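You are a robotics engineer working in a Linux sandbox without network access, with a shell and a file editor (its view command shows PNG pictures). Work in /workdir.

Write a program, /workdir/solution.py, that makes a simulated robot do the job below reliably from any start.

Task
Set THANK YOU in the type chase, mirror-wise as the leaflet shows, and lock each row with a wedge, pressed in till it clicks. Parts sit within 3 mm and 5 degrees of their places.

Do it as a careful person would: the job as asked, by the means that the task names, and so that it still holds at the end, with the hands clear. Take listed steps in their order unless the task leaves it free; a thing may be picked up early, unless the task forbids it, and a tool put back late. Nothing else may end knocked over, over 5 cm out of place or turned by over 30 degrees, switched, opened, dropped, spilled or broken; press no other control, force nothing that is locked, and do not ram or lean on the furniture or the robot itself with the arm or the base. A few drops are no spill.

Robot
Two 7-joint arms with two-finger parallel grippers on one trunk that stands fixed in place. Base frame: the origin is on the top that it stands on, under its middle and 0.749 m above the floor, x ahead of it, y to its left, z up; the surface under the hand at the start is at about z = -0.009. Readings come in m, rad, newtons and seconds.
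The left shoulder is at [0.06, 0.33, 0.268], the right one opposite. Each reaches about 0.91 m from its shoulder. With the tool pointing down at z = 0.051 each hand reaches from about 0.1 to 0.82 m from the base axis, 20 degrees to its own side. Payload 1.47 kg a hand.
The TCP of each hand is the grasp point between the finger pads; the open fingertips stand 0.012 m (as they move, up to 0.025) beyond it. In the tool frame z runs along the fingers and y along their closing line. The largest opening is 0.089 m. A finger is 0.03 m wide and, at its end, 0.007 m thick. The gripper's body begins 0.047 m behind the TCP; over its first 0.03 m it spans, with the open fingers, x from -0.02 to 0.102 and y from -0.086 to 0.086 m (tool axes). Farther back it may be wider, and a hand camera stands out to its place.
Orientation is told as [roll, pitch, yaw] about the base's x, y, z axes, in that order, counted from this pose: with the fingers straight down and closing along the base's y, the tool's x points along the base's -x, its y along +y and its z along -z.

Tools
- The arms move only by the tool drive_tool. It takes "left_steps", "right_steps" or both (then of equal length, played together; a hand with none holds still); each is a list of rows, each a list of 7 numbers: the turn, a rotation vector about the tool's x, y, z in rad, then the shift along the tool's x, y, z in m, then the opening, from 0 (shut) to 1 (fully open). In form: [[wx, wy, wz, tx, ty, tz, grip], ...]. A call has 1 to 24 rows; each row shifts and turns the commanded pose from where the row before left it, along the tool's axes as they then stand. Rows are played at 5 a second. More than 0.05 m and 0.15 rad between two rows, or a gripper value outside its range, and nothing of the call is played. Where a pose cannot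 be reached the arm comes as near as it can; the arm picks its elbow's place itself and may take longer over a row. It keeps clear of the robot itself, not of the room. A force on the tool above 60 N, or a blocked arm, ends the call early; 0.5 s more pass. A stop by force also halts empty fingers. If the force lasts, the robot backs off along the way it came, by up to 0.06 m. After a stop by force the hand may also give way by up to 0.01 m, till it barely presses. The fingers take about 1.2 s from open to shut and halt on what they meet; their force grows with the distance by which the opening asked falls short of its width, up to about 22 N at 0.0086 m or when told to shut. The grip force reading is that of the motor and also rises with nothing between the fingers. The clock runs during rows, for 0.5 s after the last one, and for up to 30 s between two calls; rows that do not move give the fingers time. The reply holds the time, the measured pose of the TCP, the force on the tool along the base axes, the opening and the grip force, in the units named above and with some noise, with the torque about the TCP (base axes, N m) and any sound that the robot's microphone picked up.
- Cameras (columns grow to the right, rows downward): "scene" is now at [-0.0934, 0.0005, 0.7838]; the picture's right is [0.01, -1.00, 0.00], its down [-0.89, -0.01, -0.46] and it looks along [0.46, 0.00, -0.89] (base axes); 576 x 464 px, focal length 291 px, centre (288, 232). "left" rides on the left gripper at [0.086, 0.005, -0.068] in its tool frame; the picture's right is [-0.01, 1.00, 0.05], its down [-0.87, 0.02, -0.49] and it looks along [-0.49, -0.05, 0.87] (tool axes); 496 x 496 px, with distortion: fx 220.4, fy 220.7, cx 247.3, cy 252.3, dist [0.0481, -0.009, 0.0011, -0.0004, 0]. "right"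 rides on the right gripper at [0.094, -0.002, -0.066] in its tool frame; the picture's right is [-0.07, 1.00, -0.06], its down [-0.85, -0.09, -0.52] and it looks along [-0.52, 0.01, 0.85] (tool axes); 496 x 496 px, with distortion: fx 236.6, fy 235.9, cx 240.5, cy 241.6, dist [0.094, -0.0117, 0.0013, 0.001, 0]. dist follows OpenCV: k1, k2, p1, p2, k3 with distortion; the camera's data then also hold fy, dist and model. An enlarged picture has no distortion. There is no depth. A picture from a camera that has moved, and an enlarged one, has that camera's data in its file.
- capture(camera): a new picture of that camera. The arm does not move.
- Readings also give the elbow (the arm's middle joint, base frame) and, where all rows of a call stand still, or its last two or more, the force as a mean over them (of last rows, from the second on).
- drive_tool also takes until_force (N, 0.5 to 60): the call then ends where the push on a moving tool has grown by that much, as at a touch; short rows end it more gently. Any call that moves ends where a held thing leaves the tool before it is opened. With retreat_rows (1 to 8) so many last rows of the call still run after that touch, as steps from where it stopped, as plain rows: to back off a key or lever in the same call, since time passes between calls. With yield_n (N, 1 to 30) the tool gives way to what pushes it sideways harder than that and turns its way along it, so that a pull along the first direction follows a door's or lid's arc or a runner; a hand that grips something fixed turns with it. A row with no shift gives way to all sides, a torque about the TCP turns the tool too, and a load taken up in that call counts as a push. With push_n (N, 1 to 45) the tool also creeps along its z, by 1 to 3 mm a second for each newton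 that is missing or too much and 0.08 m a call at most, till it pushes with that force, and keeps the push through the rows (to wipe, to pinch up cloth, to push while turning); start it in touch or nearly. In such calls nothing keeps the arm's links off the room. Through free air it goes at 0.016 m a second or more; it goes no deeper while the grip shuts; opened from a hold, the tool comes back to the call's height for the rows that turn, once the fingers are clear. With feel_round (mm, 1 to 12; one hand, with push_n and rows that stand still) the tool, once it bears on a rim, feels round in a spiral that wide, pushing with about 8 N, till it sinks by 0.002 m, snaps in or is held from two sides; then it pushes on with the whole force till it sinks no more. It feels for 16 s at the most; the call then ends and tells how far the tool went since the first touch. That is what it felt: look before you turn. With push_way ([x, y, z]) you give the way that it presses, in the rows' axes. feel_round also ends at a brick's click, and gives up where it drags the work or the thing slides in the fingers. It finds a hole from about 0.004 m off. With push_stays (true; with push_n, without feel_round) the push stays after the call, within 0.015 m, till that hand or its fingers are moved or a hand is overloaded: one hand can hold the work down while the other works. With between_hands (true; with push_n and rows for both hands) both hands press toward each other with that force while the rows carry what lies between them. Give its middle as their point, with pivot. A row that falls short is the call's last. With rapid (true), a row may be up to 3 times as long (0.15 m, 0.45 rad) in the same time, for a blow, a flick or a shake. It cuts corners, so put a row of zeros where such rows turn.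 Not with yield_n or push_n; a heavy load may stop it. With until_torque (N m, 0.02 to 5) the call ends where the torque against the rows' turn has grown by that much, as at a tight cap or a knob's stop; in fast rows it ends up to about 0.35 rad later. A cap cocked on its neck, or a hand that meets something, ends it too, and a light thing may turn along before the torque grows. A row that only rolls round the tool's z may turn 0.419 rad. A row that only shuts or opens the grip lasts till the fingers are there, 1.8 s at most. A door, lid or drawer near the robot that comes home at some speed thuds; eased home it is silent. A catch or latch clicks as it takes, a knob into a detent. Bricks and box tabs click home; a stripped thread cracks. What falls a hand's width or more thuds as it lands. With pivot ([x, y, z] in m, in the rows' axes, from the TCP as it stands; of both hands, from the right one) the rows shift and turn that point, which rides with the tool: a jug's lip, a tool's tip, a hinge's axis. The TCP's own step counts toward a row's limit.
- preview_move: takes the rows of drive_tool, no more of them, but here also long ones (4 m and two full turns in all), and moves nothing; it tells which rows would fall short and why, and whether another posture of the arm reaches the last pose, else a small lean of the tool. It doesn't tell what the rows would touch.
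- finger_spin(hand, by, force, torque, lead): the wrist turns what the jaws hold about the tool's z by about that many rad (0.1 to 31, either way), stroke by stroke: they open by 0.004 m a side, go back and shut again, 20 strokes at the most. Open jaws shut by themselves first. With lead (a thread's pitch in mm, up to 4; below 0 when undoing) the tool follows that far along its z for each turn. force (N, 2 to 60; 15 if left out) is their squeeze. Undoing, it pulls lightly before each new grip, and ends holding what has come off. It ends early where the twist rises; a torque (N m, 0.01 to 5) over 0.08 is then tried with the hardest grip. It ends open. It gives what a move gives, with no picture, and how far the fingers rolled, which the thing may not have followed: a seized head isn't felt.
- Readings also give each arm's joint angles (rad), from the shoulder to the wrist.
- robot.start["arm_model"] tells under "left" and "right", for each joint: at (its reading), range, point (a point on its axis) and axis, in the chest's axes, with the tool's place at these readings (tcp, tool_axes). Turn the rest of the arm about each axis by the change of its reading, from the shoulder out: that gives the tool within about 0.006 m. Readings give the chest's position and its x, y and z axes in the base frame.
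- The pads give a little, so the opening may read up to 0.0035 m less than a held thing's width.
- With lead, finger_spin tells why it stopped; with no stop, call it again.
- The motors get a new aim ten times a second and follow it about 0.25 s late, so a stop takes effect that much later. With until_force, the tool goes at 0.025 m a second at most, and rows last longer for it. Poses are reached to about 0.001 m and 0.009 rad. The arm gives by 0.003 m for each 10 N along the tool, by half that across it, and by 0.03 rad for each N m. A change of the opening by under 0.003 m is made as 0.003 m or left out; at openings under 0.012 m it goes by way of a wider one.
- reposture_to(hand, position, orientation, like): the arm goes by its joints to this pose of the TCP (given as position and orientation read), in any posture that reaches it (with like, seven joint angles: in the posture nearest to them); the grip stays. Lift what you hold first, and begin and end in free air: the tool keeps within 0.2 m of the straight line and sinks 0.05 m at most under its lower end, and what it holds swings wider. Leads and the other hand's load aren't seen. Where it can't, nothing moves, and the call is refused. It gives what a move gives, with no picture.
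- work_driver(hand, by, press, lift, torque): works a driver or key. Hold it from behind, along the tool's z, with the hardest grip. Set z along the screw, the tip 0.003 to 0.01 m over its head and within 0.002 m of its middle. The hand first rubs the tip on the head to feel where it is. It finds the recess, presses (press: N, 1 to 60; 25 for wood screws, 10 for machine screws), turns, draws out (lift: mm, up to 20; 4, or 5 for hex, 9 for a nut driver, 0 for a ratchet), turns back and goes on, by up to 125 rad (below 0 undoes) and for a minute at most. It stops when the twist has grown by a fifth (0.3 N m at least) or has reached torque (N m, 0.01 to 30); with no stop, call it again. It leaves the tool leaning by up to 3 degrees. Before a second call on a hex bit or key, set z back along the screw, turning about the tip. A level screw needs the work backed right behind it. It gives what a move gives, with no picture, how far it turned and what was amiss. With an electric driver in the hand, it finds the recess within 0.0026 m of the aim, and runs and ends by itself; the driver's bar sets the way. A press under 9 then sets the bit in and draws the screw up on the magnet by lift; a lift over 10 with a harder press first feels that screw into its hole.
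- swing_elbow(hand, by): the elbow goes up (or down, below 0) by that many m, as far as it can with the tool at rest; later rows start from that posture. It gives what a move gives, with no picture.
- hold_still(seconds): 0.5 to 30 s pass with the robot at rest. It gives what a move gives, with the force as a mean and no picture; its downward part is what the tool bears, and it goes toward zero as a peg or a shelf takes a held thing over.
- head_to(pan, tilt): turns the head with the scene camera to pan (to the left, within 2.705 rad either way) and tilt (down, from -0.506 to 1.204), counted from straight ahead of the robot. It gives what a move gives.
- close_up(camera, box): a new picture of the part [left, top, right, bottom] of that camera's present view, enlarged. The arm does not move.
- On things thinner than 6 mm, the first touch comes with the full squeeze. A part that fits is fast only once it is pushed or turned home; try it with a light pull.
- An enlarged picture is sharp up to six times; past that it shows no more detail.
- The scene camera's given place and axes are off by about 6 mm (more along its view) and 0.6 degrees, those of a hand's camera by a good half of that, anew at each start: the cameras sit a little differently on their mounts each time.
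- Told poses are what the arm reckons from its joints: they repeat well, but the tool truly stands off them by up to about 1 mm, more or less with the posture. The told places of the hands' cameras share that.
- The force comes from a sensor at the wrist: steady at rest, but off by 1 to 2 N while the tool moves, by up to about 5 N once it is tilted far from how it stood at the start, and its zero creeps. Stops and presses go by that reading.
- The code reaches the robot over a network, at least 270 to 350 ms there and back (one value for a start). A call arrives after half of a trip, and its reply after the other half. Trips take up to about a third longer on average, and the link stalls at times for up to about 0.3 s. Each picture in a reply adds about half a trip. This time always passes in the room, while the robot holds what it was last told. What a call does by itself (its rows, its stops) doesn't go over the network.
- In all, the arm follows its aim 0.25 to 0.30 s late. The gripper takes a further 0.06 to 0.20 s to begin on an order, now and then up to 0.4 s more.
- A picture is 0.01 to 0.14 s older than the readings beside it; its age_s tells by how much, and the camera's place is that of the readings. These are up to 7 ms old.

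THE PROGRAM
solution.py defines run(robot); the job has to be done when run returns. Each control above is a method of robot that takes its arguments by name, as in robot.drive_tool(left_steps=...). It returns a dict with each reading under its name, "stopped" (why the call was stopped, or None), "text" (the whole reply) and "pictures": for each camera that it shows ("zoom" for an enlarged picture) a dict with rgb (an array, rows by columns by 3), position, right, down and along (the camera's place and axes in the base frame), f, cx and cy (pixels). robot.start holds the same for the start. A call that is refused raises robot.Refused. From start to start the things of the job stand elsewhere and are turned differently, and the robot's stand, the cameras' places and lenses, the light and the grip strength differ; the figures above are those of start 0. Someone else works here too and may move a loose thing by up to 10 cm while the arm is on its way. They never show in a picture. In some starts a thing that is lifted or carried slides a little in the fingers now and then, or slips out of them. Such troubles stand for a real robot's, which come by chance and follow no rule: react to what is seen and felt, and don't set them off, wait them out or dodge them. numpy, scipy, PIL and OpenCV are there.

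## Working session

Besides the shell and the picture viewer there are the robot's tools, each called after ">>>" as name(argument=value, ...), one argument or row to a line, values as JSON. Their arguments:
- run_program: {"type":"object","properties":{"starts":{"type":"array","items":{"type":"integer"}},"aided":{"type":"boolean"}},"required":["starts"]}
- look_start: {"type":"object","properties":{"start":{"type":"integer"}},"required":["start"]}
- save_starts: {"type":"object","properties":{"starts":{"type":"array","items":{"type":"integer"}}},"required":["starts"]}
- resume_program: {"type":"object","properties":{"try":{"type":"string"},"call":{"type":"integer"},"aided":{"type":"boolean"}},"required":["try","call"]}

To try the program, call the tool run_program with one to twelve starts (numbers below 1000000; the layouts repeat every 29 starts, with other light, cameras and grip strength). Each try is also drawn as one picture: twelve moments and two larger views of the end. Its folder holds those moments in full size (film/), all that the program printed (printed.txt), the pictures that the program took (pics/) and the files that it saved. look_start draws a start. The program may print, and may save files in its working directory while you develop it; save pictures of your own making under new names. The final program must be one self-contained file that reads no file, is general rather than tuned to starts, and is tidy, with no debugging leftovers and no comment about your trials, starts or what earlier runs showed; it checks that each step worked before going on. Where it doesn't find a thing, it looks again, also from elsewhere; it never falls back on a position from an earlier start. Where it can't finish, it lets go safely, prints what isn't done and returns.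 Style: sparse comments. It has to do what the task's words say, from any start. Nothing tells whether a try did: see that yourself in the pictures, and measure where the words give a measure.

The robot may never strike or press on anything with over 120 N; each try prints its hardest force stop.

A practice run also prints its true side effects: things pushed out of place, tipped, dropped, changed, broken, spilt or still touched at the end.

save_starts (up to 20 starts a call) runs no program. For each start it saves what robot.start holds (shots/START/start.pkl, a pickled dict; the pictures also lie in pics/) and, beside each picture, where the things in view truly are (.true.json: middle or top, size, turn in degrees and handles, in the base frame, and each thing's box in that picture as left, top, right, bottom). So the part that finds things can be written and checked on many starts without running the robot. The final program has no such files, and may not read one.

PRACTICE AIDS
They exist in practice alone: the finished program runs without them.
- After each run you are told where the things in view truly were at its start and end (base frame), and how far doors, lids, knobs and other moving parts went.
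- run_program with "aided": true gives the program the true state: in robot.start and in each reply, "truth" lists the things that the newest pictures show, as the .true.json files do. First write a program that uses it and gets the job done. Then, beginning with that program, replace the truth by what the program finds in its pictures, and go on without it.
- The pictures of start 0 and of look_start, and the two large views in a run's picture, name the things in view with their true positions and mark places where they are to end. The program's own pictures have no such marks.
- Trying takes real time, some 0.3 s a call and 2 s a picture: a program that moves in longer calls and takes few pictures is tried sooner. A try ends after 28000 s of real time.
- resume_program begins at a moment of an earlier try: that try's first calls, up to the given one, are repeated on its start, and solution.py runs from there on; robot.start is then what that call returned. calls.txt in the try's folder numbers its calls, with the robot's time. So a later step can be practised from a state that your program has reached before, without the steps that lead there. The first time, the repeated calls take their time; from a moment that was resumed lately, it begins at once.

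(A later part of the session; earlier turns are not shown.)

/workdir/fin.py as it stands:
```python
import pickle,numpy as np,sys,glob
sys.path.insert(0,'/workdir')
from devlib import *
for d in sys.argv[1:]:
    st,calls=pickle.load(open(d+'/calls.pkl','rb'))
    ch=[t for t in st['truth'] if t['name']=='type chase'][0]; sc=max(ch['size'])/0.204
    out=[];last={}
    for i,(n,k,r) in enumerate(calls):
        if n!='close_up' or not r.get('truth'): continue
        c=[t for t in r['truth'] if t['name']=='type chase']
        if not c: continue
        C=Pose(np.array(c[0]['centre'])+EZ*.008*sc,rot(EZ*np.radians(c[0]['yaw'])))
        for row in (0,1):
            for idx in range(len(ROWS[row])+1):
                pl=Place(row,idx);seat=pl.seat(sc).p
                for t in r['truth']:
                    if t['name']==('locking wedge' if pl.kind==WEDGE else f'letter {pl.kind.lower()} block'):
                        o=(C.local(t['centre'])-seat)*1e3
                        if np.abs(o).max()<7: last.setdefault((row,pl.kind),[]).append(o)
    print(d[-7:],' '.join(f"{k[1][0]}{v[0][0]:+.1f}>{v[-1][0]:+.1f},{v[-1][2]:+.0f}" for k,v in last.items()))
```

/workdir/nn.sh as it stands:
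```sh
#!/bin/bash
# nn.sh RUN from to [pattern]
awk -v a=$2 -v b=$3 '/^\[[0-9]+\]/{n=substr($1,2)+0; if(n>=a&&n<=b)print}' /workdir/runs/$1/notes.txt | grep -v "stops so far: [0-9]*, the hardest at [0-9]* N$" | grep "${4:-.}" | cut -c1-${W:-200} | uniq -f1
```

>>> run_program(
  starts=[14,11,29,30,32,33,34,35,36,38,39,41],
  aided=true,
)

```text
start 14: the program ran to its end; ended at 1145 s after 573 calls; force stops 0; side effects: none; picture: runs/020_start14/film.png
truly, at the start (base frame, m): type chase middle [0.301, -0.047, 0.003], turned 177.0 degrees; letter t block middle [0.28, -0.337, 0.015], turned -86.0 degrees; letter h block middle [0.191, 0.103, 0.013], turned -12.0 degrees; letter a block middle [0.298, -0.182, 0.015], turned 14.0 degrees; letter n block middle [0.363, 0.283, 0.015], turned -160.0 degrees; letter k block middle [0.309, 0.182, 0.015], turned -121.0 degrees; letter y block middle [0.195, -0.3, 0.015], turned -85.0 degrees; letter o block middle [0.306, 0.269, 0.015], turned 5.0 degrees; letter u block middle [0.178, -0.185, 0.015], turned -173.0 degrees; locking wedge middle [0.177, 0.235, 0.01], turned -154.0 degrees; locking wedge middle [0.262, -0.297, 0.01], turned -70.0 degrees; type leaflet middle [0.542, 0.022, 0.128], turned -94.0 degrees; right type board middle [0.259, -0.252, -0.001], turned -92.0 degrees; left type board middle [0.273, 0.202, -0.001], turned -94.0 degrees; yellow star t-shirt middle [0.387, 0.436, 0.031], its own corners (two of the hem, then the upper outer ends) [[0.388, 0.356, 0.001], [0.383, 0.429, 0.001], [0.487, 0.48, 0.0], [0.307, 0.384, 0.0]], the middle of its top edge [0.413, 0.518, 0.004], 20% lying open
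truly, at the end (base frame, m): type chase middle [0.301, -0.047, 0.003], turned 177.0 degrees; letter t block middle [0.232, -0.072, 0.013], turned 177.0 degrees; letter h block middle [0.258, -0.073, 0.013], turned -3.0 degrees; letter a block middle [0.288, -0.075, 0.013], turned 177.0 degrees; letter n block middle [0.319, -0.076, 0.013], turned 177.0 degrees; letter k block middle [0.349, -0.078, 0.013], turned 177.0 degrees; letter y block middle [0.27, -0.017, 0.013], turned 177.0 degrees; letter o block middle [0.3, -0.019, 0.013], turned -3.0 degrees; letter u block middle [0.326, -0.021, 0.013], turned 177.0 degrees; locking wedge middle [0.345, -0.021, 0.012], turned 177.0 degrees; locking wedge middle [0.374, -0.079, 0.012], turned 177.0 degrees; yellow star t-shirt middle [0.387, 0.436, 0.031], its own corners (two of the hem, then the upper outer ends) [[0.388, 0.356, 0.001], [0.383, 0.429, 0.001], [0.487, 0.48, 0.0], [0.307, 0.384, 0.0]], the middle of its top edge [0.413, 0.518, 0.004], 20% lying open; shirt basket middle [0.396, 0.432, 0.036], turned -2.0 degrees; right type board middle [0.259, -0.252, -0.001], turned -92.0 degrees; left type board middle [0.273, 0.202, -0.001], turned -94.0 degrees; mailer leaflet middle [0.35, 0.802, 0.148], turned -92.0 degrees
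THANK YOU is set and both rows are locked.
calls 573 cpu 82 troubles ['[156] TROUBLE the N is not in the fingers', '[331] TROUBLE the wedge is not in the fingers']

start 11: the program ran to its end; ended at 796 s after 434 calls; force stops 0; side effects: none; picture: runs/020_start11/film.png
truly, at the start (base frame, m): type chase middle [0.274, -0.01, 0.004], turned 173.0 degrees; letter t block middle [0.249, -0.284, 0.016], turned 32.0 degrees; letter h block middle [0.409, -0.196, 0.016], turned -95.0 degrees; letter a block middle [0.328, -0.26, 0.016], turned 97.0 degrees; letter n block middle [0.259, 0.285, 0.016], turned 57.0 degrees; letter k block middle [0.382, 0.269, 0.016], turned 16.0 degrees; letter y block middle [0.413, 0.162, 0.016], turned 79.0 degrees; letter o block middle [0.213, -0.207, 0.016], turned 11.0 degrees; letter u block middle [0.314, 0.178, 0.016], turned 173.0 degrees; locking wedge middle [0.244, 0.203, 0.011], turned 65.0 degrees; locking wedge middle [0.43, -0.285, 0.011], turned 1.0 degrees; type leaflet middle [0.563, 0.022, 0.129], turned -93.0 degrees; left type board middle [0.299, 0.215, 0.001], turned -85.0 degrees; right type board middle [0.323, -0.258, 0.001], turned -84.0 degrees; yellow star t-shirt middle [0.399, 0.469, 0.032], its own corners (two of the hem, then the upper outer ends) [[0.405, 0.39, 0.002], [0.396, 0.462, 0.002], [0.497, 0.519, 0.002], [0.323, 0.413, 0.002]], the middle of its top edge [0.421, 0.553, 0.006], 20% lying open; shirt basket middle [0.409, 0.466, 0.039], turned 1.0 degrees
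truly, at the end (base frame, m): type chase middle [0.197, -0.07, 0.004], turned 175.0 degrees; letter t block middle [0.129, -0.092, 0.014], turned 175.0 degrees; letter h block middle [0.155, -0.094, 0.014], turned -5.0 degrees; letter a block middle [0.184, -0.097, 0.014], turned 175.0 degrees; letter n block middle [0.214, -0.099, 0.014], turned -5.0 degrees; letter k block middle [0.244, -0.102, 0.014], turned 175.0 degrees; letter y block middle [0.168, -0.04, 0.014], turned 175.0 degrees; letter o block middle [0.197, -0.042, 0.014], turned -4.0 degrees; letter u block middle [0.221, -0.044, 0.014], turned 176.0 degrees; locking wedge middle [0.24, -0.046, 0.013], turned -5.0 degrees; locking wedge middle [0.266, -0.103, 0.013], turned 175.0 degrees; yellow star t-shirt middle [0.399, 0.469, 0.032], its own corners (two of the hem, then the upper outer ends) [[0.405, 0.39, 0.002], [0.396, 0.462, 0.002], [0.497, 0.519, 0.002], [0.323, 0.413, 0.002]], the middle of its top edge [0.421, 0.553, 0.006], 20% lying open; shirt basket middle [0.409, 0.466, 0.039], turned 1.0 degrees; right type board middle [0.323, -0.258, 0.001], turned -84.0 degrees; left type board middle [0.299, 0.215, 0.001], turned -85.0 degrees
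THANK YOU is set and both rows are locked.
calls 434 cpu 29 troubles ['[31] TROUBLE the chase is not where it was', '[145] TROUBLE the A is not in the fingers']

start 29: the program ran to its end; ended at 648 s after 326 calls; force stops 0; side effects: none; picture: runs/020_start29/film.png
truly, at the start (base frame, m): type chase middle [0.273, -0.077, -0.001], turned -88.0 degrees; letter t block middle [0.379, 0.259, 0.011], turned 12.0 degrees; letter h block middle [0.225, 0.165, 0.011], turned 98.0 degrees; letter a block middle [0.499, -0.34, 0.011], turned 35.0 degrees; letter n block middle [0.337, -0.304, 0.011], turned 75.0 degrees; letter k block middle [0.292, -0.247, 0.011], turned 167.0 degrees; letter y block middle [0.33, 0.253, 0.011], turned -84.0 degrees; letter o block middle [0.287, 0.066, 0.011], turned 35.0 degrees; letter u block middle [0.473, -0.293, 0.011], turned -4.0 degrees; locking wedge middle [0.292, 0.165, 0.006], turned 109.0 degrees; locking wedge middle [0.293, -0.3, 0.006], turned -173.0 degrees; type leaflet middle [0.599, 0.03, 0.124], turned -79.0 degrees; left type board middle [0.31, 0.162, -0.005], turned -74.0 degrees; right type board middle [0.382, -0.292, -0.005], turned -72.0 degrees; yellow star t-shirt middle [0.359, 0.431, 0.027], its own corners (two of the hem, then the upper outer ends) [[0.377, 0.354, -0.004], [0.356, 0.423, -0.004], [0.446, 0.497, -0.004], [0.293, 0.363, -0.004]], the middle of its top edge [0.366, 0.518, 0.0], 20% lying open; shirt basket middle [0.368, 0.43, 0.032], turned 10.0 degrees
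truly, at the end (base frame, m): type chase middle [0.272, -0.078, -0.001], turned -87.0 degrees; letter t block middle [0.304, -0.146, 0.009], turned -87.0 degrees; letter h block middle [0.303, -0.118, 0.009], turned 93.0 degrees; letter a block middle [0.301, -0.088, 0.009], turned -87.0 degrees; letter n block middle [0.299, -0.056, 0.009], turned 93.0 degrees; letter k block middle [0.298, -0.026, 0.009], turned -88.0 degrees; letter y block middle [0.244, -0.113, 0.009], turned -87.0 degrees; letter o block middle [0.243, -0.082, 0.009], turned 93.0 degrees; letter u block middle [0.242, -0.056, 0.009], turned -87.0 degrees; locking wedge middle [0.296, 0.0, 0.008], turned 93.0 degrees; locking wedge middle [0.24, -0.036, 0.008], turned -87.0 degrees; yellow star t-shirt middle [0.359, 0.431, 0.027], its own corners (two of the hem, then the upper outer ends) [[0.377, 0.354, -0.004], [0.356, 0.423, -0.004], [0.446, 0.497, -0.004], [0.293, 0.363, -0.004]], the middle of its top edge [0.366, 0.518, 0.0], 20% lying open; shirt basket middle [0.368, 0.43, 0.032], turned 10.0 degrees; right type board middle [0.382, -0.292, -0.005], turned -72.0 degrees; left type board middle [0.31, 0.162, -0.005], turned -74.0 degrees; mailer leaflet middle [0.241, 0.78, 0.144], turned -80.0 degrees
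THANK YOU is set and both rows are locked.
calls 326 cpu 18 troubles []

start 30: the program ran to its end; ended at 994 s after 524 calls; force stops 0; side effects: none; picture: runs/020_start30/film.png
truly, at the start (base frame, m): type chase middle [0.255, 0.046, 0.0], turned 133.0 degrees; letter t block middle [0.213, -0.081, 0.008], turned -122.0 degrees; letter h block middle [0.236, 0.28, 0.012], turned -29.0 degrees; letter a block middle [0.219, -0.259, 0.012], turned -141.0 degrees; letter n block middle [0.181, 0.273, 0.012], turned -1.0 degrees; letter k block middle [0.32, -0.103, 0.009], turned -30.0 degrees; letter y block middle [0.393, 0.254, 0.012], turned -146.0 degrees; letter o block middle [0.1, -0.208, 0.012], turned 158.0 degrees; letter u block middle [0.296, 0.355, 0.012], turned -103.0 degrees; locking wedge middle [0.257, 0.197, -0.001], turned -102.0 degrees; locking wedge middle [0.166, -0.272, 0.004], turned -70.0 degrees; type leaflet middle [0.516, 0.039, 0.125], turned -99.0 degrees; yellow star t-shirt middle [0.444, 0.502, 0.028], its own corners (two of the hem, then the upper outer ends) [[0.434, 0.424, -0.002], [0.439, 0.496, -0.002], [0.55, 0.532, -0.003], [0.358, 0.463, -0.003]], the middle of its top edge [0.482, 0.58, 0.001], 20% lying open; shirt basket middle [0.453, 0.498, 0.037], turned -11.0 degrees; left type board middle [0.294, 0.287, -0.004], turned -104.0 degrees; mailer leaflet middle [0.462, 0.871, 0.145], turned -101.0 degrees
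truly, at the end (base frame, m): type chase middle [0.251, 0.05, 0.0], turned 135.0 degrees; letter t block middle [0.181, 0.08, 0.011], turned 135.0 degrees; letter h block middle [0.201, 0.06, 0.011], turned -45.0 degrees; letter a block middle [0.222, 0.038, 0.011], turned 135.0 degrees; letter n block middle [0.245, 0.015, 0.011], turned -45.0 degrees; letter k block middle [0.267, -0.007, 0.011], turned 135.0 degrees; letter y block middle [0.248, 0.095, 0.011], turned 135.0 degrees; letter o block middle [0.271, 0.073, 0.011], turned -44.0 degrees; letter u block middle [0.289, 0.054, 0.011], turned 135.0 degrees; locking wedge middle [0.285, -0.025, 0.009], turned -45.0 degrees; locking wedge middle [0.303, 0.039, 0.009], turned 135.0 degrees; left type board middle [0.294, 0.287, -0.004], turned -104.0 degrees; yellow star t-shirt middle [0.444, 0.502, 0.028], its own corners (two of the hem, then the upper outer ends) [[0.434, 0.424, -0.002], [0.439, 0.496, -0.002], [0.55, 0.532, -0.003], [0.358, 0.463, -0.003]], the middle of its top edge [0.482, 0.58, 0.001], 20% lying open; shirt basket middle [0.453, 0.498, 0.037], turned -11.0 degrees; right type board middle [0.211, -0.182, -0.004], turned -102.0 degrees; type leaflet middle [0.516, 0.039, 0.125], turned -99.0 degrees
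THANK YOU is set and both rows are locked.
calls 524 cpu 73 troubles ['[69] TROUBLE the T is not where it was', '[203] TROUBLE the fingers met something on the way to the wedge', '[324] TROUBLE the O is not in the fingers', '[393] TROUBLE the U is not where it was']

start 32: the program ran to its end; ended at 1127 s after 588 calls; force stops 0; side effects: none; picture: runs/020_start32/film.png
truly, at the start (base frame, m): type chase middle [0.249, -0.043, 0.006], turned -11.0 degrees; letter t block middle [0.242, -0.198, 0.018], turned -103.0 degrees; letter h block middle [0.324, -0.297, 0.018], turned 40.0 degrees; letter a block middle [0.482, 0.231, 0.018], turned -20.0 degrees; letter n block middle [0.376, 0.236, 0.018], turned -26.0 degrees; letter k block middle [0.246, -0.325, 0.018], turned 127.0 degrees; letter y block middle [0.485, 0.147, 0.016], turned 158.0 degrees; letter o block middle [0.406, 0.099, 0.018], turned 1.0 degrees; letter u block middle [0.342, -0.388, 0.018], turned -135.0 degrees; locking wedge middle [0.296, 0.143, 0.014], turned -107.0 degrees; locking wedge middle [0.328, -0.213, 0.014], turned -106.0 degrees; type leaflet middle [0.562, -0.162, 0.131], turned -100.0 degrees; right type board middle [0.265, -0.273, 0.002], turned -106.0 degrees; left type board middle [0.378, 0.199, 0.002], turned -108.0 degrees
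truly, at the end (base frame, m): type chase middle [0.249, -0.044, 0.006], turned -10.0 degrees; letter t block middle [0.32, -0.028, 0.016], turned -10.0 degrees; letter h block middle [0.294, -0.023, 0.016], turned 170.0 degrees; letter a block middle [0.264, -0.019, 0.016], turned -10.0 degrees; letter n block middle [0.234, -0.014, 0.016], turned -10.0 degrees; letter k block middle [0.204, -0.008, 0.016], turned -10.0 degrees; letter y block middle [0.275, -0.077, 0.016], turned -10.0 degrees; letter o block middle [0.246, -0.072, 0.016], turned -10.0 degrees; letter u block middle [0.221, -0.068, 0.016], turned -10.0 degrees; locking wedge middle [0.18, -0.004, 0.015], turned -10.0 degrees; locking wedge middle [0.202, -0.065, 0.015], turned -10.0 degrees; right type board middle [0.265, -0.273, 0.002], turned -106.0 degrees; yellow star t-shirt middle [0.522, 0.397, 0.034], its own corners (two of the hem, then the upper outer ends) [[0.509, 0.319, 0.004], [0.517, 0.391, 0.004], [0.629, 0.423, 0.003], [0.435, 0.361, 0.003]], the middle of its top edge [0.563, 0.474, 0.007], 21% lying open; shirt basket middle [0.531, 0.392, 0.039], turned -13.0 degrees; left type board middle [0.378, 0.199, 0.002], turned -108.0 degrees; type leaflet middle [0.562, -0.162, 0.131], turned -100.0 degrees
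THANK YOU is set and both rows are locked.
calls 588 cpu 91 troubles ['[181] TROUBLE the N is not in the fingers']

start 33: the program ran to its end; ended at 649 s after 355 calls; force stops 0; side effects: none; picture: runs/020_start33/film.png
truly, at the start (base frame, m): type chase middle [0.289, -0.031, 0.003], turned -95.0 degrees; letter t block middle [0.334, 0.17, 0.014], turned -116.0 degrees; letter h block middle [0.282, -0.297, 0.014], turned -138.0 degrees; letter a block middle [0.213, -0.247, 0.014], turned 98.0 degrees; letter n block middle [0.357, 0.104, 0.011], turned -36.0 degrees; letter k block middle [0.365, -0.175, 0.012], turned 51.0 degrees; letter y block middle [0.271, 0.134, 0.011], turned -141.0 degrees; letter o block middle [0.329, -0.253, 0.014], turned -75.0 degrees; letter u block middle [0.214, 0.156, 0.006], turned -132.0 degrees; locking wedge middle [0.292, 0.265, 0.009], turned 113.0 degrees; locking wedge middle [0.332, -0.352, 0.008], turned -101.0 degrees; type leaflet middle [0.544, -0.084, 0.127], turned -101.0 degrees; left type board middle [0.356, 0.21, -0.002], turned -108.0 degrees; right type board middle [0.265, -0.248, -0.002], turned -101.0 degrees; yellow star t-shirt middle [0.478, 0.434, 0.03], its own corners (two of the hem, then the upper outer ends) [[0.469, 0.356, 0.0], [0.473, 0.428, 0.0], [0.583, 0.467, -0.001], [0.393, 0.393, -0.001]], the middle of its top edge [0.514, 0.513, 0.003], 21% lying open; shirt basket middle [0.486, 0.43, 0.035], turned -10.0 degrees
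truly, at the end (base frame, m): type chase middle [0.289, -0.031, 0.003], turned -95.0 degrees; letter t block middle [0.31, -0.101, 0.012], turned -95.0 degrees; letter h block middle [0.313, -0.074, 0.012], turned -95.0 degrees; letter a block middle [0.316, -0.044, 0.012], turned -95.0 degrees; letter n block middle [0.319, -0.013, 0.012], turned -95.0 degrees; letter k block middle [0.321, 0.017, 0.012], turned -95.0 degrees; letter y block middle [0.258, -0.06, 0.012], turned -95.0 degrees; letter o block middle [0.261, -0.031, 0.012], turned -95.0 degrees; letter u block middle [0.263, -0.006, 0.012], turned -95.0 degrees; locking wedge middle [0.324, 0.041, 0.011], turned 85.0 degrees; locking wedge middle [0.265, 0.014, 0.011], turned 85.0 degrees; yellow star t-shirt middle [0.478, 0.434, 0.03], its own corners (two of the hem, then the upper outer ends) [[0.469, 0.356, 0.0], [0.473, 0.428, 0.0], [0.583, 0.467, -0.001], [0.393, 0.393, -0.001]], the middle of its top edge [0.514, 0.513, 0.003], 21% lying open; right type board middle [0.265, -0.248, -0.002], turned -101.0 degrees; shirt basket middle [0.486, 0.43, 0.035], turned -10.0 degrees; left type board middle [0.356, 0.21, -0.002], turned -108.0 degrees; type leaflet middle [0.544, -0.084, 0.127], turned -101.0 degrees
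THANK YOU is set and both rows are locked.
calls 355 cpu 25 troubles ['[214] TROUBLE the Y is not in the fingers', '[292] TROUBLE the wedge is not in the fingers']

start 34: the program ran to its end; ended at 710 s after 365 calls; force stops 0; side effects: none; picture: runs/020_start34/film.png
truly, at the start (base frame, m): type chase middle [0.373, -0.052, 0.002], turned -159.0 degrees; letter t block middle [0.269, -0.174, 0.007], turned 98.0 degrees; letter h block middle [0.35, -0.21, 0.013], turned 155.0 degrees; letter a block middle [0.486, -0.157, 0.006], turned 10.0 degrees; letter n block middle [0.385, 0.226, 0.013], turned 33.0 degrees; letter k block middle [0.255, 0.193, 0.013], turned 53.0 degrees; letter y block middle [0.4, 0.119, 0.013], turned 107.0 degrees; letter o block middle [0.375, -0.371, 0.013], turned -106.0 degrees; letter u block middle [0.264, 0.084, 0.013], turned 107.0 degrees; locking wedge middle [0.264, 0.267, 0.009], turned 87.0 degrees; locking wedge middle [0.285, -0.274, 0.009], turned -113.0 degrees; left type board middle [0.308, 0.176, -0.002], turned -84.0 degrees; type leaflet middle [0.592, 0.0, 0.127], turned -79.0 degrees; right type board middle [0.385, -0.287, -0.002], turned -86.0 degrees; yellow star t-shirt middle [0.347, 0.442, 0.03], its own corners (two of the hem, then the upper outer ends) [[0.367, 0.365, 0.0], [0.344, 0.434, 0.0], [0.434, 0.509, -0.001], [0.282, 0.373, -0.001]], the middle of its top edge [0.353, 0.529, 0.003], 20% lying open; shirt basket middle [0.356, 0.44, 0.04], turned 11.0 degrees
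truly, at the end (base frame, m): type chase middle [0.362, -0.052, 0.002], turned -159.0 degrees; letter t block middle [0.308, -0.103, 0.012], turned -159.0 degrees; letter h block middle [0.333, -0.094, 0.012], turned -159.0 degrees; letter a block middle [0.361, -0.083, 0.012], turned -159.0 degrees; letter n block middle [0.39, -0.071, 0.012], turned 21.0 degrees; letter k block middle [0.42, -0.06, 0.012], turned -159.0 degrees; letter y block middle [0.321, -0.037, 0.012], turned -159.0 degrees; letter o block middle [0.349, -0.026, 0.012], turned 21.0 degrees; letter u block middle [0.373, -0.018, 0.012], turned -159.0 degrees; locking wedge middle [0.391, -0.01, 0.01], turned 21.0 degrees; locking wedge middle [0.442, -0.052, 0.01], turned -159.0 degrees; yellow star t-shirt middle [0.347, 0.442, 0.03], its own corners (two of the hem, then the upper outer ends) [[0.367, 0.365, 0.0], [0.344, 0.434, 0.0], [0.434, 0.509, -0.001], [0.282, 0.373, -0.001]], the middle of its top edge [0.353, 0.529, 0.003], 20% lying open; shirt basket middle [0.356, 0.44, 0.04], turned 11.0 degrees; right type board middle [0.385, -0.287, -0.002], turned -86.0 degrees; left type board middle [0.308, 0.176, -0.002], turned -84.0 degrees; mailer leaflet middle [0.225, 0.79, 0.147], turned -79.0 degrees
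THANK YOU is set and both rows are locked.
calls 365 cpu 20 troubles []

start 35: the program ran to its end; ended at 989 s after 514 calls; force stops 0; side effects: none; picture: runs/020_start35/film.png
truly, at the start (base frame, m): type chase middle [0.338, -0.058, 0.004], turned 93.0 degrees; letter t block middle [0.388, -0.348, 0.016], turned -103.0 degrees; letter h block middle [0.221, 0.229, 0.016], turned 7.0 degrees; letter a block middle [0.194, -0.168, 0.012], turned -169.0 degrees; letter n block middle [0.274, 0.242, 0.016], turned -106.0 degrees; letter k block middle [0.231, 0.134, 0.016], turned -161.0 degrees; letter y block middle [0.367, 0.142, 0.016], turned -123.0 degrees; letter o block middle [0.376, -0.307, 0.016], turned -51.0 degrees; letter u block middle [0.243, -0.321, 0.016], turned -157.0 degrees; locking wedge middle [0.269, 0.12, 0.011], turned -48.0 degrees; locking wedge middle [0.281, -0.245, 0.011], turned -32.0 degrees; type leaflet middle [0.542, 0.055, 0.129], turned -90.0 degrees; left type board middle [0.271, 0.197, 0.0], turned -87.0 degrees; right type board middle [0.287, -0.267, 0.0], turned -89.0 degrees; yellow star t-shirt middle [0.357, 0.455, 0.032], its own corners (two of the hem, then the upper outer ends) [[0.365, 0.376, 0.001], [0.354, 0.448, 0.001], [0.454, 0.507, 0.001], [0.282, 0.398, 0.001]], the middle of its top edge [0.377, 0.539, 0.005], 20% lying open; shirt basket middle [0.367, 0.452, 0.038], turned 2.0 degrees
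truly, at the end (base frame, m): type chase middle [0.338, -0.058, 0.004], turned 93.0 degrees; letter t block middle [0.305, 0.009, 0.014], turned 93.0 degrees; letter h block middle [0.306, -0.018, 0.014], turned -87.0 degrees; letter a block middle [0.308, -0.049, 0.014], turned 93.0 degrees; letter n block middle [0.31, -0.08, 0.014], turned -87.0 degrees; letter k block middle [0.312, -0.111, 0.014], turned 93.0 degrees; letter y block middle [0.365, -0.024, 0.014], turned 93.0 degrees; letter o block middle [0.366, -0.054, 0.014], turned -87.0 degrees; letter u block middle [0.367, -0.079, 0.014], turned 93.0 degrees; locking wedge middle [0.369, -0.099, 0.013], turned 93.0 degrees; locking wedge middle [0.314, -0.135, 0.013], turned -86.0 degrees; yellow star t-shirt middle [0.357, 0.455, 0.032], its own corners (two of the hem, then the upper outer ends) [[0.365, 0.376, 0.001], [0.354, 0.448, 0.001], [0.454, 0.507, 0.001], [0.282, 0.398, 0.001]], the middle of its top edge [0.377, 0.539, 0.005], 20% lying open; shirt basket middle [0.367, 0.452, 0.038], turned 2.0 degrees; right type board middle [0.287, -0.267, 0.0], turned -89.0 degrees; left type board middle [0.271, 0.197, 0.0], turned -87.0 degrees; type leaflet middle [0.542, 0.055, 0.129], turned -90.0 degrees
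THANK YOU is set and both rows are locked.
calls 514 cpu 34 troubles ['[27] TROUBLE the sightings of the chase do not agree', '[53] TROUBLE the sightings of the chase do not agree', '[79] TROUBLE the sightings of the chase do not agree', '[278] TROUBLE the K sits badly in the fingers', '[440] TROUBLE the wedge is not in the fingers']

start 36: the program ran to its end; ended at 648 s after 350 calls; force stops 0; side effects: none; picture: runs/020_start36/film.png
truly, at the start (base frame, m): type chase middle [0.298, -0.075, 0.005], turned -171.0 degrees; letter t block middle [0.227, 0.087, 0.016], turned -107.0 degrees; letter h block middle [0.252, -0.317, 0.016], turned 59.0 degrees; letter a block middle [0.256, -0.398, 0.016], turned -160.0 degrees; letter n block middle [0.375, 0.136, 0.016], turned 28.0 degrees; letter k block middle [0.233, 0.172, 0.016], turned -143.0 degrees; letter y block middle [0.394, -0.304, 0.016], turned -157.0 degrees; letter o block middle [0.303, -0.218, 0.013], turned -46.0 degrees; letter u block middle [0.336, 0.072, 0.016], turned 78.0 degrees; locking wedge middle [0.345, 0.213, 0.012], turned 60.0 degrees; locking wedge middle [0.383, -0.376, 0.012], turned -62.0 degrees; type leaflet middle [0.544, -0.024, 0.129], turned -90.0 degrees; left type board middle [0.303, 0.155, 0.001], turned -92.0 degrees; right type board middle [0.287, -0.315, 0.001], turned -87.0 degrees; yellow star t-shirt middle [0.378, 0.403, 0.033], its own corners (two of the hem, then the upper outer ends) [[0.384, 0.323, 0.003], [0.375, 0.395, 0.003], [0.476, 0.453, 0.002], [0.302, 0.347, 0.002]], the middle of its top edge [0.4, 0.487, 0.006], 20% lying open; shirt basket middle [0.388, 0.4, 0.043], turned 1.0 degrees
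truly, at the end (base frame, m): type chase middle [0.297, -0.075, 0.005], turned -171.0 degrees; letter t block middle [0.237, -0.112, 0.014], turned -171.0 degrees; letter h block middle [0.263, -0.108, 0.014], turned -171.0 degrees; letter a block middle [0.291, -0.104, 0.014], turned -171.0 degrees; letter n block middle [0.32, -0.099, 0.014], turned 9.0 degrees; letter k block middle [0.349, -0.095, 0.014], turned -171.0 degrees; letter y block middle [0.262, -0.054, 0.014], turned -171.0 degrees; letter o block middle [0.291, -0.049, 0.014], turned 9.0 degrees; letter u block middle [0.314, -0.045, 0.014], turned -171.0 degrees; locking wedge middle [0.334, -0.042, 0.013], turned -171.0 degrees; locking wedge middle [0.372, -0.091, 0.013], turned -171.0 degrees; yellow star t-shirt middle [0.378, 0.403, 0.033], its own corners (two of the hem, then the upper outer ends) [[0.384, 0.323, 0.003], [0.375, 0.395, 0.003], [0.476, 0.453, 0.002], [0.302, 0.347, 0.002]], the middle of its top edge [0.4, 0.487, 0.006], 20% lying open; shirt basket middle [0.388, 0.4, 0.043], turned 1.0 degrees; right type board middle [0.287, -0.315, 0.001], turned -87.0 degrees; left type board middle [0.303, 0.155, 0.001], turned -92.0 degrees; mailer leaflet middle [0.323, 0.767, 0.149], turned -89.0 degrees
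THANK YOU is set and both rows are locked.
calls 350 cpu 23 troubles ['[292] TROUBLE the fingers did not close on the wedge', '[299] TROUBLE the wedge is not where it was']

start 38: the program ran to its end; ended at 727 s after 378 calls; force stops 0; side effects: none; picture: runs/020_start38/film.png
truly, at the start (base frame, m): type chase middle [0.332, 0.015, 0.001], turned -89.0 degrees; letter t block middle [0.303, 0.248, 0.013], turned -175.0 degrees; letter h block middle [0.321, -0.194, 0.013], turned 85.0 degrees; letter a block middle [0.458, -0.287, 0.013], turned 10.0 degrees; letter n block middle [0.197, 0.12, 0.005], turned 111.0 degrees; letter k block middle [0.367, -0.253, 0.013], turned 146.0 degrees; letter y block middle [0.194, 0.289, 0.013], turned 42.0 degrees; letter o block middle [0.265, 0.194, 0.013], turned -173.0 degrees; letter u block middle [0.237, -0.186, 0.013], turned 29.0 degrees; locking wedge middle [0.338, 0.153, 0.009], turned -111.0 degrees; locking wedge middle [0.324, -0.135, 0.009], turned 94.0 degrees; right type board middle [0.343, -0.227, -0.002], turned -78.0 degrees; type leaflet middle [0.573, 0.168, 0.126], turned -80.0 degrees; left type board middle [0.288, 0.244, -0.002], turned -85.0 degrees
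truly, at the end (base frame, m): type chase middle [0.331, 0.014, 0.001], turned -88.0 degrees; letter t block middle [0.36, -0.049, 0.01], turned -88.0 degrees; letter h block middle [0.359, -0.024, 0.01], turned 92.0 degrees; letter a block middle [0.358, 0.004, 0.01], turned -88.0 degrees; letter n block middle [0.357, 0.033, 0.01], turned 92.0 degrees; letter k block middle [0.356, 0.062, 0.01], turned -88.0 degrees; letter y block middle [0.306, -0.017, 0.01], turned -88.0 degrees; letter o block middle [0.305, 0.011, 0.01], turned 92.0 degrees; letter u block middle [0.304, 0.034, 0.01], turned -88.0 degrees; locking wedge middle [0.356, 0.085, 0.009], turned -88.0 degrees; locking wedge middle [0.304, 0.053, 0.009], turned 91.0 degrees; yellow star t-shirt middle [0.329, 0.494, 0.03], its own corners (two of the hem, then the upper outer ends) [[0.349, 0.417, -0.001], [0.327, 0.487, -0.001], [0.416, 0.561, -0.001], [0.264, 0.426, -0.001]], the middle of its top edge [0.335, 0.581, 0.003], 20% lying open; shirt basket middle [0.339, 0.493, 0.039], turned 11.0 degrees; left type board middle [0.288, 0.244, -0.002], turned -85.0 degrees; right type board middle [0.343, -0.227, -0.002], turned -78.0 degrees; type leaflet middle [0.573, 0.168, 0.126], turned -80.0 degrees
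THANK YOU is set and both rows are locked.
calls 378 cpu 25 troubles ['[304] TROUBLE the wedge sits badly in the fingers', '[320] TROUBLE the wedge is not in the fingers']

start 39: the program ran to its end; ended at 715 s after 363 calls; force stops 0; side effects: none; picture: runs/020_start39/film.png
truly, at the start (base frame, m): type chase middle [0.232, -0.001, 0.007], turned -94.0 degrees; letter t block middle [0.178, -0.157, 0.018], turned -14.0 degrees; letter h block middle [0.33, -0.261, 0.018], turned 172.0 degrees; letter a block middle [0.211, -0.267, 0.018], turned 59.0 degrees; letter n block middle [0.423, 0.273, 0.018], turned -76.0 degrees; letter k block middle [0.391, 0.169, 0.018], turned 20.0 degrees; letter y block middle [0.165, -0.261, 0.018], turned 76.0 degrees; letter o block middle [0.281, 0.232, 0.018], turned 55.0 degrees; letter u block middle [0.272, -0.284, 0.018], turned -107.0 degrees; locking wedge middle [0.262, 0.288, 0.014], turned 145.0 degrees; locking wedge middle [0.333, 0.29, 0.014], turned 94.0 degrees; type leaflet middle [0.528, -0.011, 0.131], turned -97.0 degrees; right type board middle [0.25, -0.237, 0.003], turned -98.0 degrees; left type board middle [0.314, 0.222, 0.003], turned -102.0 degrees; yellow star t-shirt middle [0.437, 0.451, 0.034], its own corners (two of the hem, then the upper outer ends) [[0.43, 0.372, 0.004], [0.432, 0.445, 0.004], [0.541, 0.486, 0.004], [0.353, 0.407, 0.004]], the middle of its top edge [0.471, 0.531, 0.008], 20% lying open; shirt basket middle [0.445, 0.447, 0.04], turned -8.0 degrees
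truly, at the end (base frame, m): type chase middle [0.232, -0.001, 0.007], turned -94.0 degrees; letter t block middle [0.256, -0.072, 0.017], turned -94.0 degrees; letter h block middle [0.258, -0.045, 0.017], turned -94.0 degrees; letter a block middle [0.26, -0.014, 0.017], turned -94.0 degrees; letter n block middle [0.262, 0.017, 0.017], turned 86.0 degrees; letter k block middle [0.264, 0.047, 0.017], turned -94.0 degrees; letter y block middle [0.202, -0.032, 0.017], turned -94.0 degrees; letter o block middle [0.204, -0.002, 0.017], turned 86.0 degrees; letter u block middle [0.205, 0.024, 0.017], turned -94.0 degrees; locking wedge middle [0.266, 0.072, 0.015], turned 86.0 degrees; locking wedge middle [0.207, 0.044, 0.015], turned 86.0 degrees; yellow star t-shirt middle [0.437, 0.451, 0.034], its own corners (two of the hem, then the upper outer ends) [[0.43, 0.372, 0.004], [0.432, 0.445, 0.004], [0.541, 0.486, 0.004], [0.353, 0.407, 0.004]], the middle of its top edge [0.471, 0.531, 0.008], 20% lying open; shirt basket middle [0.445, 0.447, 0.04], turned -8.0 degrees; right type board middle [0.25, -0.237, 0.003], turned -98.0 degrees; left type board middle [0.314, 0.222, 0.003], turned -102.0 degrees
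THANK YOU is set and both rows are locked.
calls 363 cpu 30 troubles []

start 41: the program ran to its end; ended at 889 s after 473 calls; force stops 0; side effects: none; picture: runs/020_start41/film.png
truly, at the start (base frame, m): type chase middle [0.297, -0.124, 0.008], turned 116.0 degrees; letter t block middle [0.387, -0.359, 0.02], turned -103.0 degrees; letter h block middle [0.349, 0.167, 0.02], turned -70.0 degrees; letter a block middle [0.447, 0.082, 0.02], turned 4.0 degrees; letter n block middle [0.377, 0.055, 0.02], turned -138.0 degrees; letter k block middle [0.366, -0.442, 0.02], turned 168.0 degrees; letter y block middle [0.201, -0.366, 0.02], turned 147.0 degrees; letter o block middle [0.273, 0.055, 0.02], turned -67.0 degrees; letter u block middle [0.274, -0.411, 0.02], turned 32.0 degrees; locking wedge middle [0.484, -0.016, 0.013], turned -19.0 degrees; locking wedge middle [0.203, -0.295, 0.015], turned 47.0 degrees; type leaflet middle [0.611, -0.13, 0.132], turned -104.0 degrees; right type board middle [0.291, -0.367, 0.004], turned -112.0 degrees; left type board middle [0.389, 0.104, 0.004], turned -107.0 degrees
truly, at the end (base frame, m): type chase middle [0.287, -0.106, 0.008], turned 115.0 degrees; letter t block middle [0.23, -0.053, 0.018], turned 115.0 degrees; letter h block middle [0.242, -0.079, 0.018], turned -65.0 degrees; letter a block middle [0.255, -0.107, 0.018], turned 115.0 degrees; letter n block middle [0.269, -0.137, 0.018], turned 115.0 degrees; letter k block middle [0.282, -0.167, 0.018], turned 114.0 degrees; letter y block middle [0.299, -0.063, 0.018], turned 115.0 degrees; letter o block middle [0.313, -0.091, 0.018], turned -65.0 degrees; letter u block middle [0.324, -0.115, 0.018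], turned 114.0 degrees; locking wedge middle [0.332, -0.134, 0.017], turned -65.0 degrees; locking wedge middle [0.293, -0.189, 0.017], turned 115.0 degrees; right type board middle [0.291, -0.367, 0.004], turned -112.0 degrees; yellow star t-shirt middle [0.53, 0.32, 0.036], its own corners (two of the hem, then the upper outer ends) [[0.518, 0.241, 0.006], [0.525, 0.314, 0.005], [0.636, 0.347, 0.005], [0.443, 0.282, 0.005]], the middle of its top edge [0.57, 0.397, 0.009], 20% lying open; shirt basket middle [0.538, 0.315, 0.046], turned -12.0 degrees; left type board middle [0.389, 0.104, 0.004], turned -107.0 degrees; mailer leaflet middle [0.556, 0.687, 0.152], turned -102.0 degrees
Giving up: no way was found to bring the wedge to its place.
Not done: the wedge of THANK.
calls 473 cpu 46 troubles ['[376] TROUBLE the wedge of YOU is not in its place', '[428] TROUBLE the wedge of THANK is not in its place', '[469] TROUBLE the wedge of THANK is not in its place', '[472] TROUBLE no way was found to bring the wedge to its place', '[472] TROUBLE no way was found to bring the wedge to its place', '[472] TROUBLE no way was found to bring the wedge to its place']
```

```bash
cd /workdir; python3 fin.py runs/020*; for s in 14 11 29 30 32 33 34 35 36 38 39 41; do echo == $s; W=130 ./nn.sh 020_start$s 0 999 'press' ; done
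```

```text
start11 T+0.0>-0.3,+0 H+0.2>+0.0,+0 A+0.4>+0.2,+0 N+1.2>+0.3,+0 K-3.7>-0.5,+0 w+0.5>+0.8,+1 Y+0.1>+0.1,+0 O-0.1>-0.1,+0 U+0.1>+0.1,+0 w-0.3>+0.7,+1
start14 T-0.2>-0.2,+0 H-0.1>+0.9,+0 A-0.1>+0.9,+0 N+0.7>+0.7,+0 K+0.8>+0.8,+0 w-0.4>-0.4,+1 Y+0.4>+0.4,+0 O-0.1>-0.1,+0 U+0.7>-1.3,+0 w-0.1>-0.1,+1
start29 T-0.7>-0.2,-0 H-0.9>-0.3,-0 A-0.9>+0.6,-0 N-0.2>+0.3,-0 K-0.3>+1.2,-0 w-0.7>-0.3,+1 Y+0.9>+0.4,-0 O+0.3>-0.2,-0 U+0.9>-0.6,-0 w+0.2>+0.1,+1
start30 T-0.4>-0.1,+1 H-0.4>-0.1,+1 A-0.1>+0.9,+1 N-0.4>+0.6,+1 K+0.6>+0.9,+1 w-0.7>+0.4,+1 Y-0.0>+0.4,+1 O+0.5>-0.6,+1 U+0.2>-0.8,+1 w+0.3>-0.2,+1
start32 T-1.2>-0.7,+0 H-0.6>-0.0,+0 A-0.7>-0.2,+0 N-0.4>+0.2,+0 K+0.1>-0.2,+0 w+0.6>-0.7,+1 Y+0.2>-0.8,+0 O-0.7>-0.7,+0 U-1.1>-1.1,+0 w-0.4>-0.2,+1
start33 T-0.2>-0.2,-1 H-0.2>-0.2,-1 A-0.1>-0.1,-1 N-0.2>-0.2,-1 K-0.0>-0.0,-1 w+0.8>-0.2,-0 Y-2.6>-0.7,-1 O-4.1>-0.1,-1 U-0.3>-0.3,-1 w-0.1>-0.1,-0
start34 T+0.2>+0.6,+0 H-0.1>+1.2,+0 A+1.4>+1.4,+0 N+0.1>+1.0,+0 K+0.6>-0.7,+0 w+0.2>-0.1,-0 Y-0.2>+0.6,+0 O-0.2>+0.2,+0 U-0.5>-0.1,+0 w-0.1>+0.5,-0
start35 T-0.2>-0.2,+0 H-0.7>+0.3,+0 A-0.3>-0.2,+0 N-1.0>+0.0,+0 K-0.5>-0.5,+0 w-0.3>-0.3,+1 Y-0.1>-0.1,+0 O-0.1>-0.1,+0 U-1.0>+0.1,+0 w+0.5>+0.5,+1
start36 T-0.4>-0.4,-0 H+0.4>-0.6,-0 A+1.2>+0.2,-0 N+0.6>+0.6,-0 K+1.4>+0.4,-0 w+1.1>+0.1,+0 Y-0.8>+0.2,-0 O-0.6>-0.6,-0 U+0.0>+0.0,-0 w-0.7>-0.7,+0
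start38 T+0.6>+0.1,-0 H-0.9>+0.6,-0 A+0.5>+0.9,-0 N+0.5>+1.0,-0 K-0.2>+0.3,-0 w+0.3>-0.2,+0 Y-0.2>-0.2,-0 O-0.4>-0.3,-0 U+0.0>+0.0,-0 w-0.9>+0.1,+0
start39 T+0.0>+0.0,+0 H-0.4>+0.6,+0 A+0.2>+0.2,+0 N+0.6>+0.6,+0 K+1.2>+1.2,+0 w+0.5>+0.5,-0 Y+0.2>+0.2,+0 O+0.3>+0.3,+0 U-0.4>-0.4,+0 w+0.1>+0.1,-0
start41 T+0.2>+1.0,-0 H-0.5>+0.8,-0 A+1.1>+1.5,-0 N+0.3>+0.7,-0 K+0.6>-0.4,-0 w+0.2>+0.1,+1 Y-0.3>+0.2,-0 O-1.5>-0.1,-0 U-0.1>-0.4,-0 w+0.1>+0.1,+1
== 14
[397] press touch [ 0.68 -0.4   0.59] [-0.8 -0.2  0.7] 0.22
[398] pressed 16.00 [ 0.78 -0.4   0.39] [-1.8  1.1 17. ] False
[399] pressed 30.00 [ 0.88 -0.5   0.29] [-1.3  0.4 29.6] False
[400] pressed 45.00 [ 0.88  0.   -0.71] [ 0.2 -1.7 44.4] True
[561] press touch [0.15 0.87 1.  ] [-0.3 -0.7  0.2] 0.21
[562] pressed 16.00 [0.65 0.57 0.8 ] [-0.4 -0.5 14.8] False
[563] pressed 30.00 [0.65 0.77 0.7 ] [-1.   0.9 30.2] False
[564] pressed 45.00 [ 0.85  1.27 -0.7 ] [-0.8  0.  46. ] True
== 11
[306] press touch [ 0.71 -0.94  1.5 ] [-0.1 -0.2  0.1] 0.26
[307] pressed 16.00 [ 0.91 -1.44  0.9 ] [-0.5  1.4 16.1] False
[308] pressed 30.00 [ 0.91 -1.14  0.7 ] [ 0.2  0.7 29.3] False
[309] pressed 45.00 [ 1.11 -0.84 -0.1 ] [ 0.2 -1.7 44. ] True
[424] press touch [0.61 0.2  1.05] [0.  0.1 0.2] 0.26
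[425] pressed 16.00 [ 0.01  0.5  -0.25] [-1.   1.5 16.6] True
== 29
[212] press touch [-0.05 -0.12  0.73] [-0.3  0.4  1. ] 0.23
[213] pressed 16.00 [-0.05 -0.52  0.53] [-0.5  2.7 17.8] False
[214] pressed 30.00 [-0.25 -0.22  0.33] [-1.2  1.8 30.2] False
[215] pressed 45.00 [-0.25 -0.12 -0.77] [ 0.2  0.1 45. ] True
[314] press touch [0.42 0.72 1.21] [-0.1  0.1  0.3] 0.24
[315] pressed 16.00 [0.52 1.22 0.91] [-1.  -1.5 16.3] False
[316] pressed 30.00 [0.32 1.12 0.81] [-0.3  0.4 28.9] False
[317] pressed 45.00 [-0.08  1.42 -0.29] [-1.9  0.4 45.3] True
== 30
[262] press touch [0.32 0.17 0.97] [ 0.  -0.4 -0.4] 0.22
[263] pressed 16.00 [0.12 0.17 0.67] [-0.5 -2.1 17.4] False
[264] pressed 30.00 [-0.38  0.47 -0.13] [-1.6 -0.7 30.3] True
[512] press touch [0.79 0.02 1.26] [-0.2  0.8  1.4] 0.26
[513] pressed 16.00 [1.19 0.02 1.06] [-1.2  0.8 14.7] False
[514] pressed 30.00 [1.19 0.02 0.86] [-1.2  1.9 29.7] False
[515] pressed 45.00 [ 0.99 -0.18 -0.14] [-1.   0.2 45.8] True
== 32
[463] press touch [0.11 0.54 1.92] [0.7 0.8 1.4] 0.28
[464] pressed 16.00 [0.01 0.94 1.72] [ 1.2  1.  14.2] False
[465] pressed 30.00 [-0.29  0.94  1.42] [ 0.4  0.2 30.5] False
[466] pressed 45.00 [-0.29  0.54  0.32] [ 1.4  0.3 45.7] True
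[578] press touch [ 0.68 -0.31  1.68] [-0.1  0.3  1. ] 0.28
[579] pressed 16.00 [ 0.78 -0.61  0.48] [ 0.2  1.3 16.4] True
== 33
== 34
[245] press touch [-0.23  0.51  1.53] [-0.3 -0.2  0.4] 0.25
[246] pressed 16.00 [-0.03  0.81  1.33] [-2.  -0.5 16.1] False
[247] pressed 30.00 [0.37 1.01 0.83] [-1.5 -0.6 31.3] False
[248] pressed 45.00 [-0.43  0.51  0.23] [-0.7 -0.7 44.6] True
[353] press touch [ 0.2  -0.12  1.12] [ 0.1 -0.1  0.3] 0.09
[354] pressed 16.00 [ 0.6  -0.52  0.92] [-0.8  1.6 16.3] False
[355] pressed 30.00 [ 0.6  -0.32  0.72] [-0.5  1.  29.7] False
[356] pressed 45.00 [ 0.2  -0.52  0.02] [ 0.1 -0.9 44.2] True
== 35
[343] press touch [ 0.19 -0.17  0.61] [ 1.   0.6 -0.4] 0.27
[344] pressed 16.00 [ 0.39 -0.37  0.41] [ 0.8  0.4 13.9] False
[345] pressed 30.00 [ 0.39 -0.57  0.21] [ 1.2  1.4 29.8] False
[346] pressed 45.00 [ 0.09 -0.07 -0.69] [ 1.5  0.3 44.7] True
[502] press touch [ 0.67 -0.47  0.83] [ 0.9  0.7 -0.1] 0.24
[503] pressed 16.00 [ 0.67 -0.67  0.63] [ 0.2  1.9 15.6] False
[504] pressed 30.00 [ 0.77 -0.77  0.53] [ 0.7  0.9 29.2] False
[505] pressed 45.00 [ 0.27 -0.47 -0.47] [ 0.9  1.1 46.3] True
== 36
== 38
[194] press touch [-0.14  1.01  0.74] [-0.3  0.2  0.7] 0.23
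[195] pressed 16.00 [-0.14  1.41  0.54] [-1.1 -1.1 17. ] False
[196] pressed 30.00 [-0.34  1.31  0.34] [-0.6 -0.7 30.1] False
[197] pressed 45.00 [-0.54  1.21 -0.36] [ 0.7 -0.2 45.8] True
[367] press touch [ 0.09 -0.18  1.35] [0.1 0.  1.3] 0.21
[368] pressed 16.00 [ 0.39 -0.68  1.05] [-1.5  0.1 14.7] False
[369] pressed 30.00 [-0.11 -0.38 -0.05] [-0.4  1.9 30. ] True
== 39
[233] press touch [0.61 0.72 1.12] [-0.3 -0.2  0.6] 0.27
[234] pressed 16.00 [0.81 1.52 0.12] [-1.5 -3.7 18.6] True
[353] press touch [-0.14 -0.01  1.4 ] [ 0.  -0.5  0.4] 0.29
[354] pressed 16.00 [ 0.06  0.59 -0.1 ] [ 0.2 -1.2 14.7] True
== 41
[218] press touch [ 0.37 -0.73  1.66] [-0.3  0.5  0.5] 0.27
[219] pressed 16.00 [ 0.37 -1.43  1.16] [-0.8  0.6 15.6] False
[220] pressed 30.00 [ 0.57 -1.53  0.96] [-0.3  0.2 29.4] False
[221] pressed 45.00 [ 0.57 -0.73  0.26] [-0.1  0.5 44.8] True
[358] press touch [ 0.32 -0.54  1.52] [-0.8  0.4  0.3] 0.29
[359] pressed 16.00 [ 0.52 -0.84  1.32] [-1.8  1.7 16. ] False
[360] pressed 30.00 [ 0.52 -0.94  1.12] [-1.2  1.  30.4] False
[361] pressed 45.00 [ 0.12 -0.74  0.12] [-0.4 -0.6 44.5] True
[410] press touch [ 0.26 -0.42  1.58] [-0.8  0.1  1. ] 0.29
[411] pressed 16.00 [ 0.46 -0.92  1.38] [-1.6  1.4 16.4] False
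[412] pressed 30.00 [ 0.66 -1.12  1.08] [-0.8  0.6 29.3] False
[413] pressed 45.00 [ 0.36 -0.52  0.08] [ 0.1 -1.3 43.5] True
[451] press touch [ 0.03 -0.3   1.99] [-0.8  0.3  1. ] 0.27
[452] pressed 16.00 [ 0.43 -1.2   1.79] [-0.8  1.7 15.7] False
[453] pressed 30.00 [ 0.63 -1.2   1.49] [-1.2  1.7 30.1] False
[454] pressed 45.00 [ 0.23 -1.1   0.59] [-0.2 -1.3 44.5] True
```

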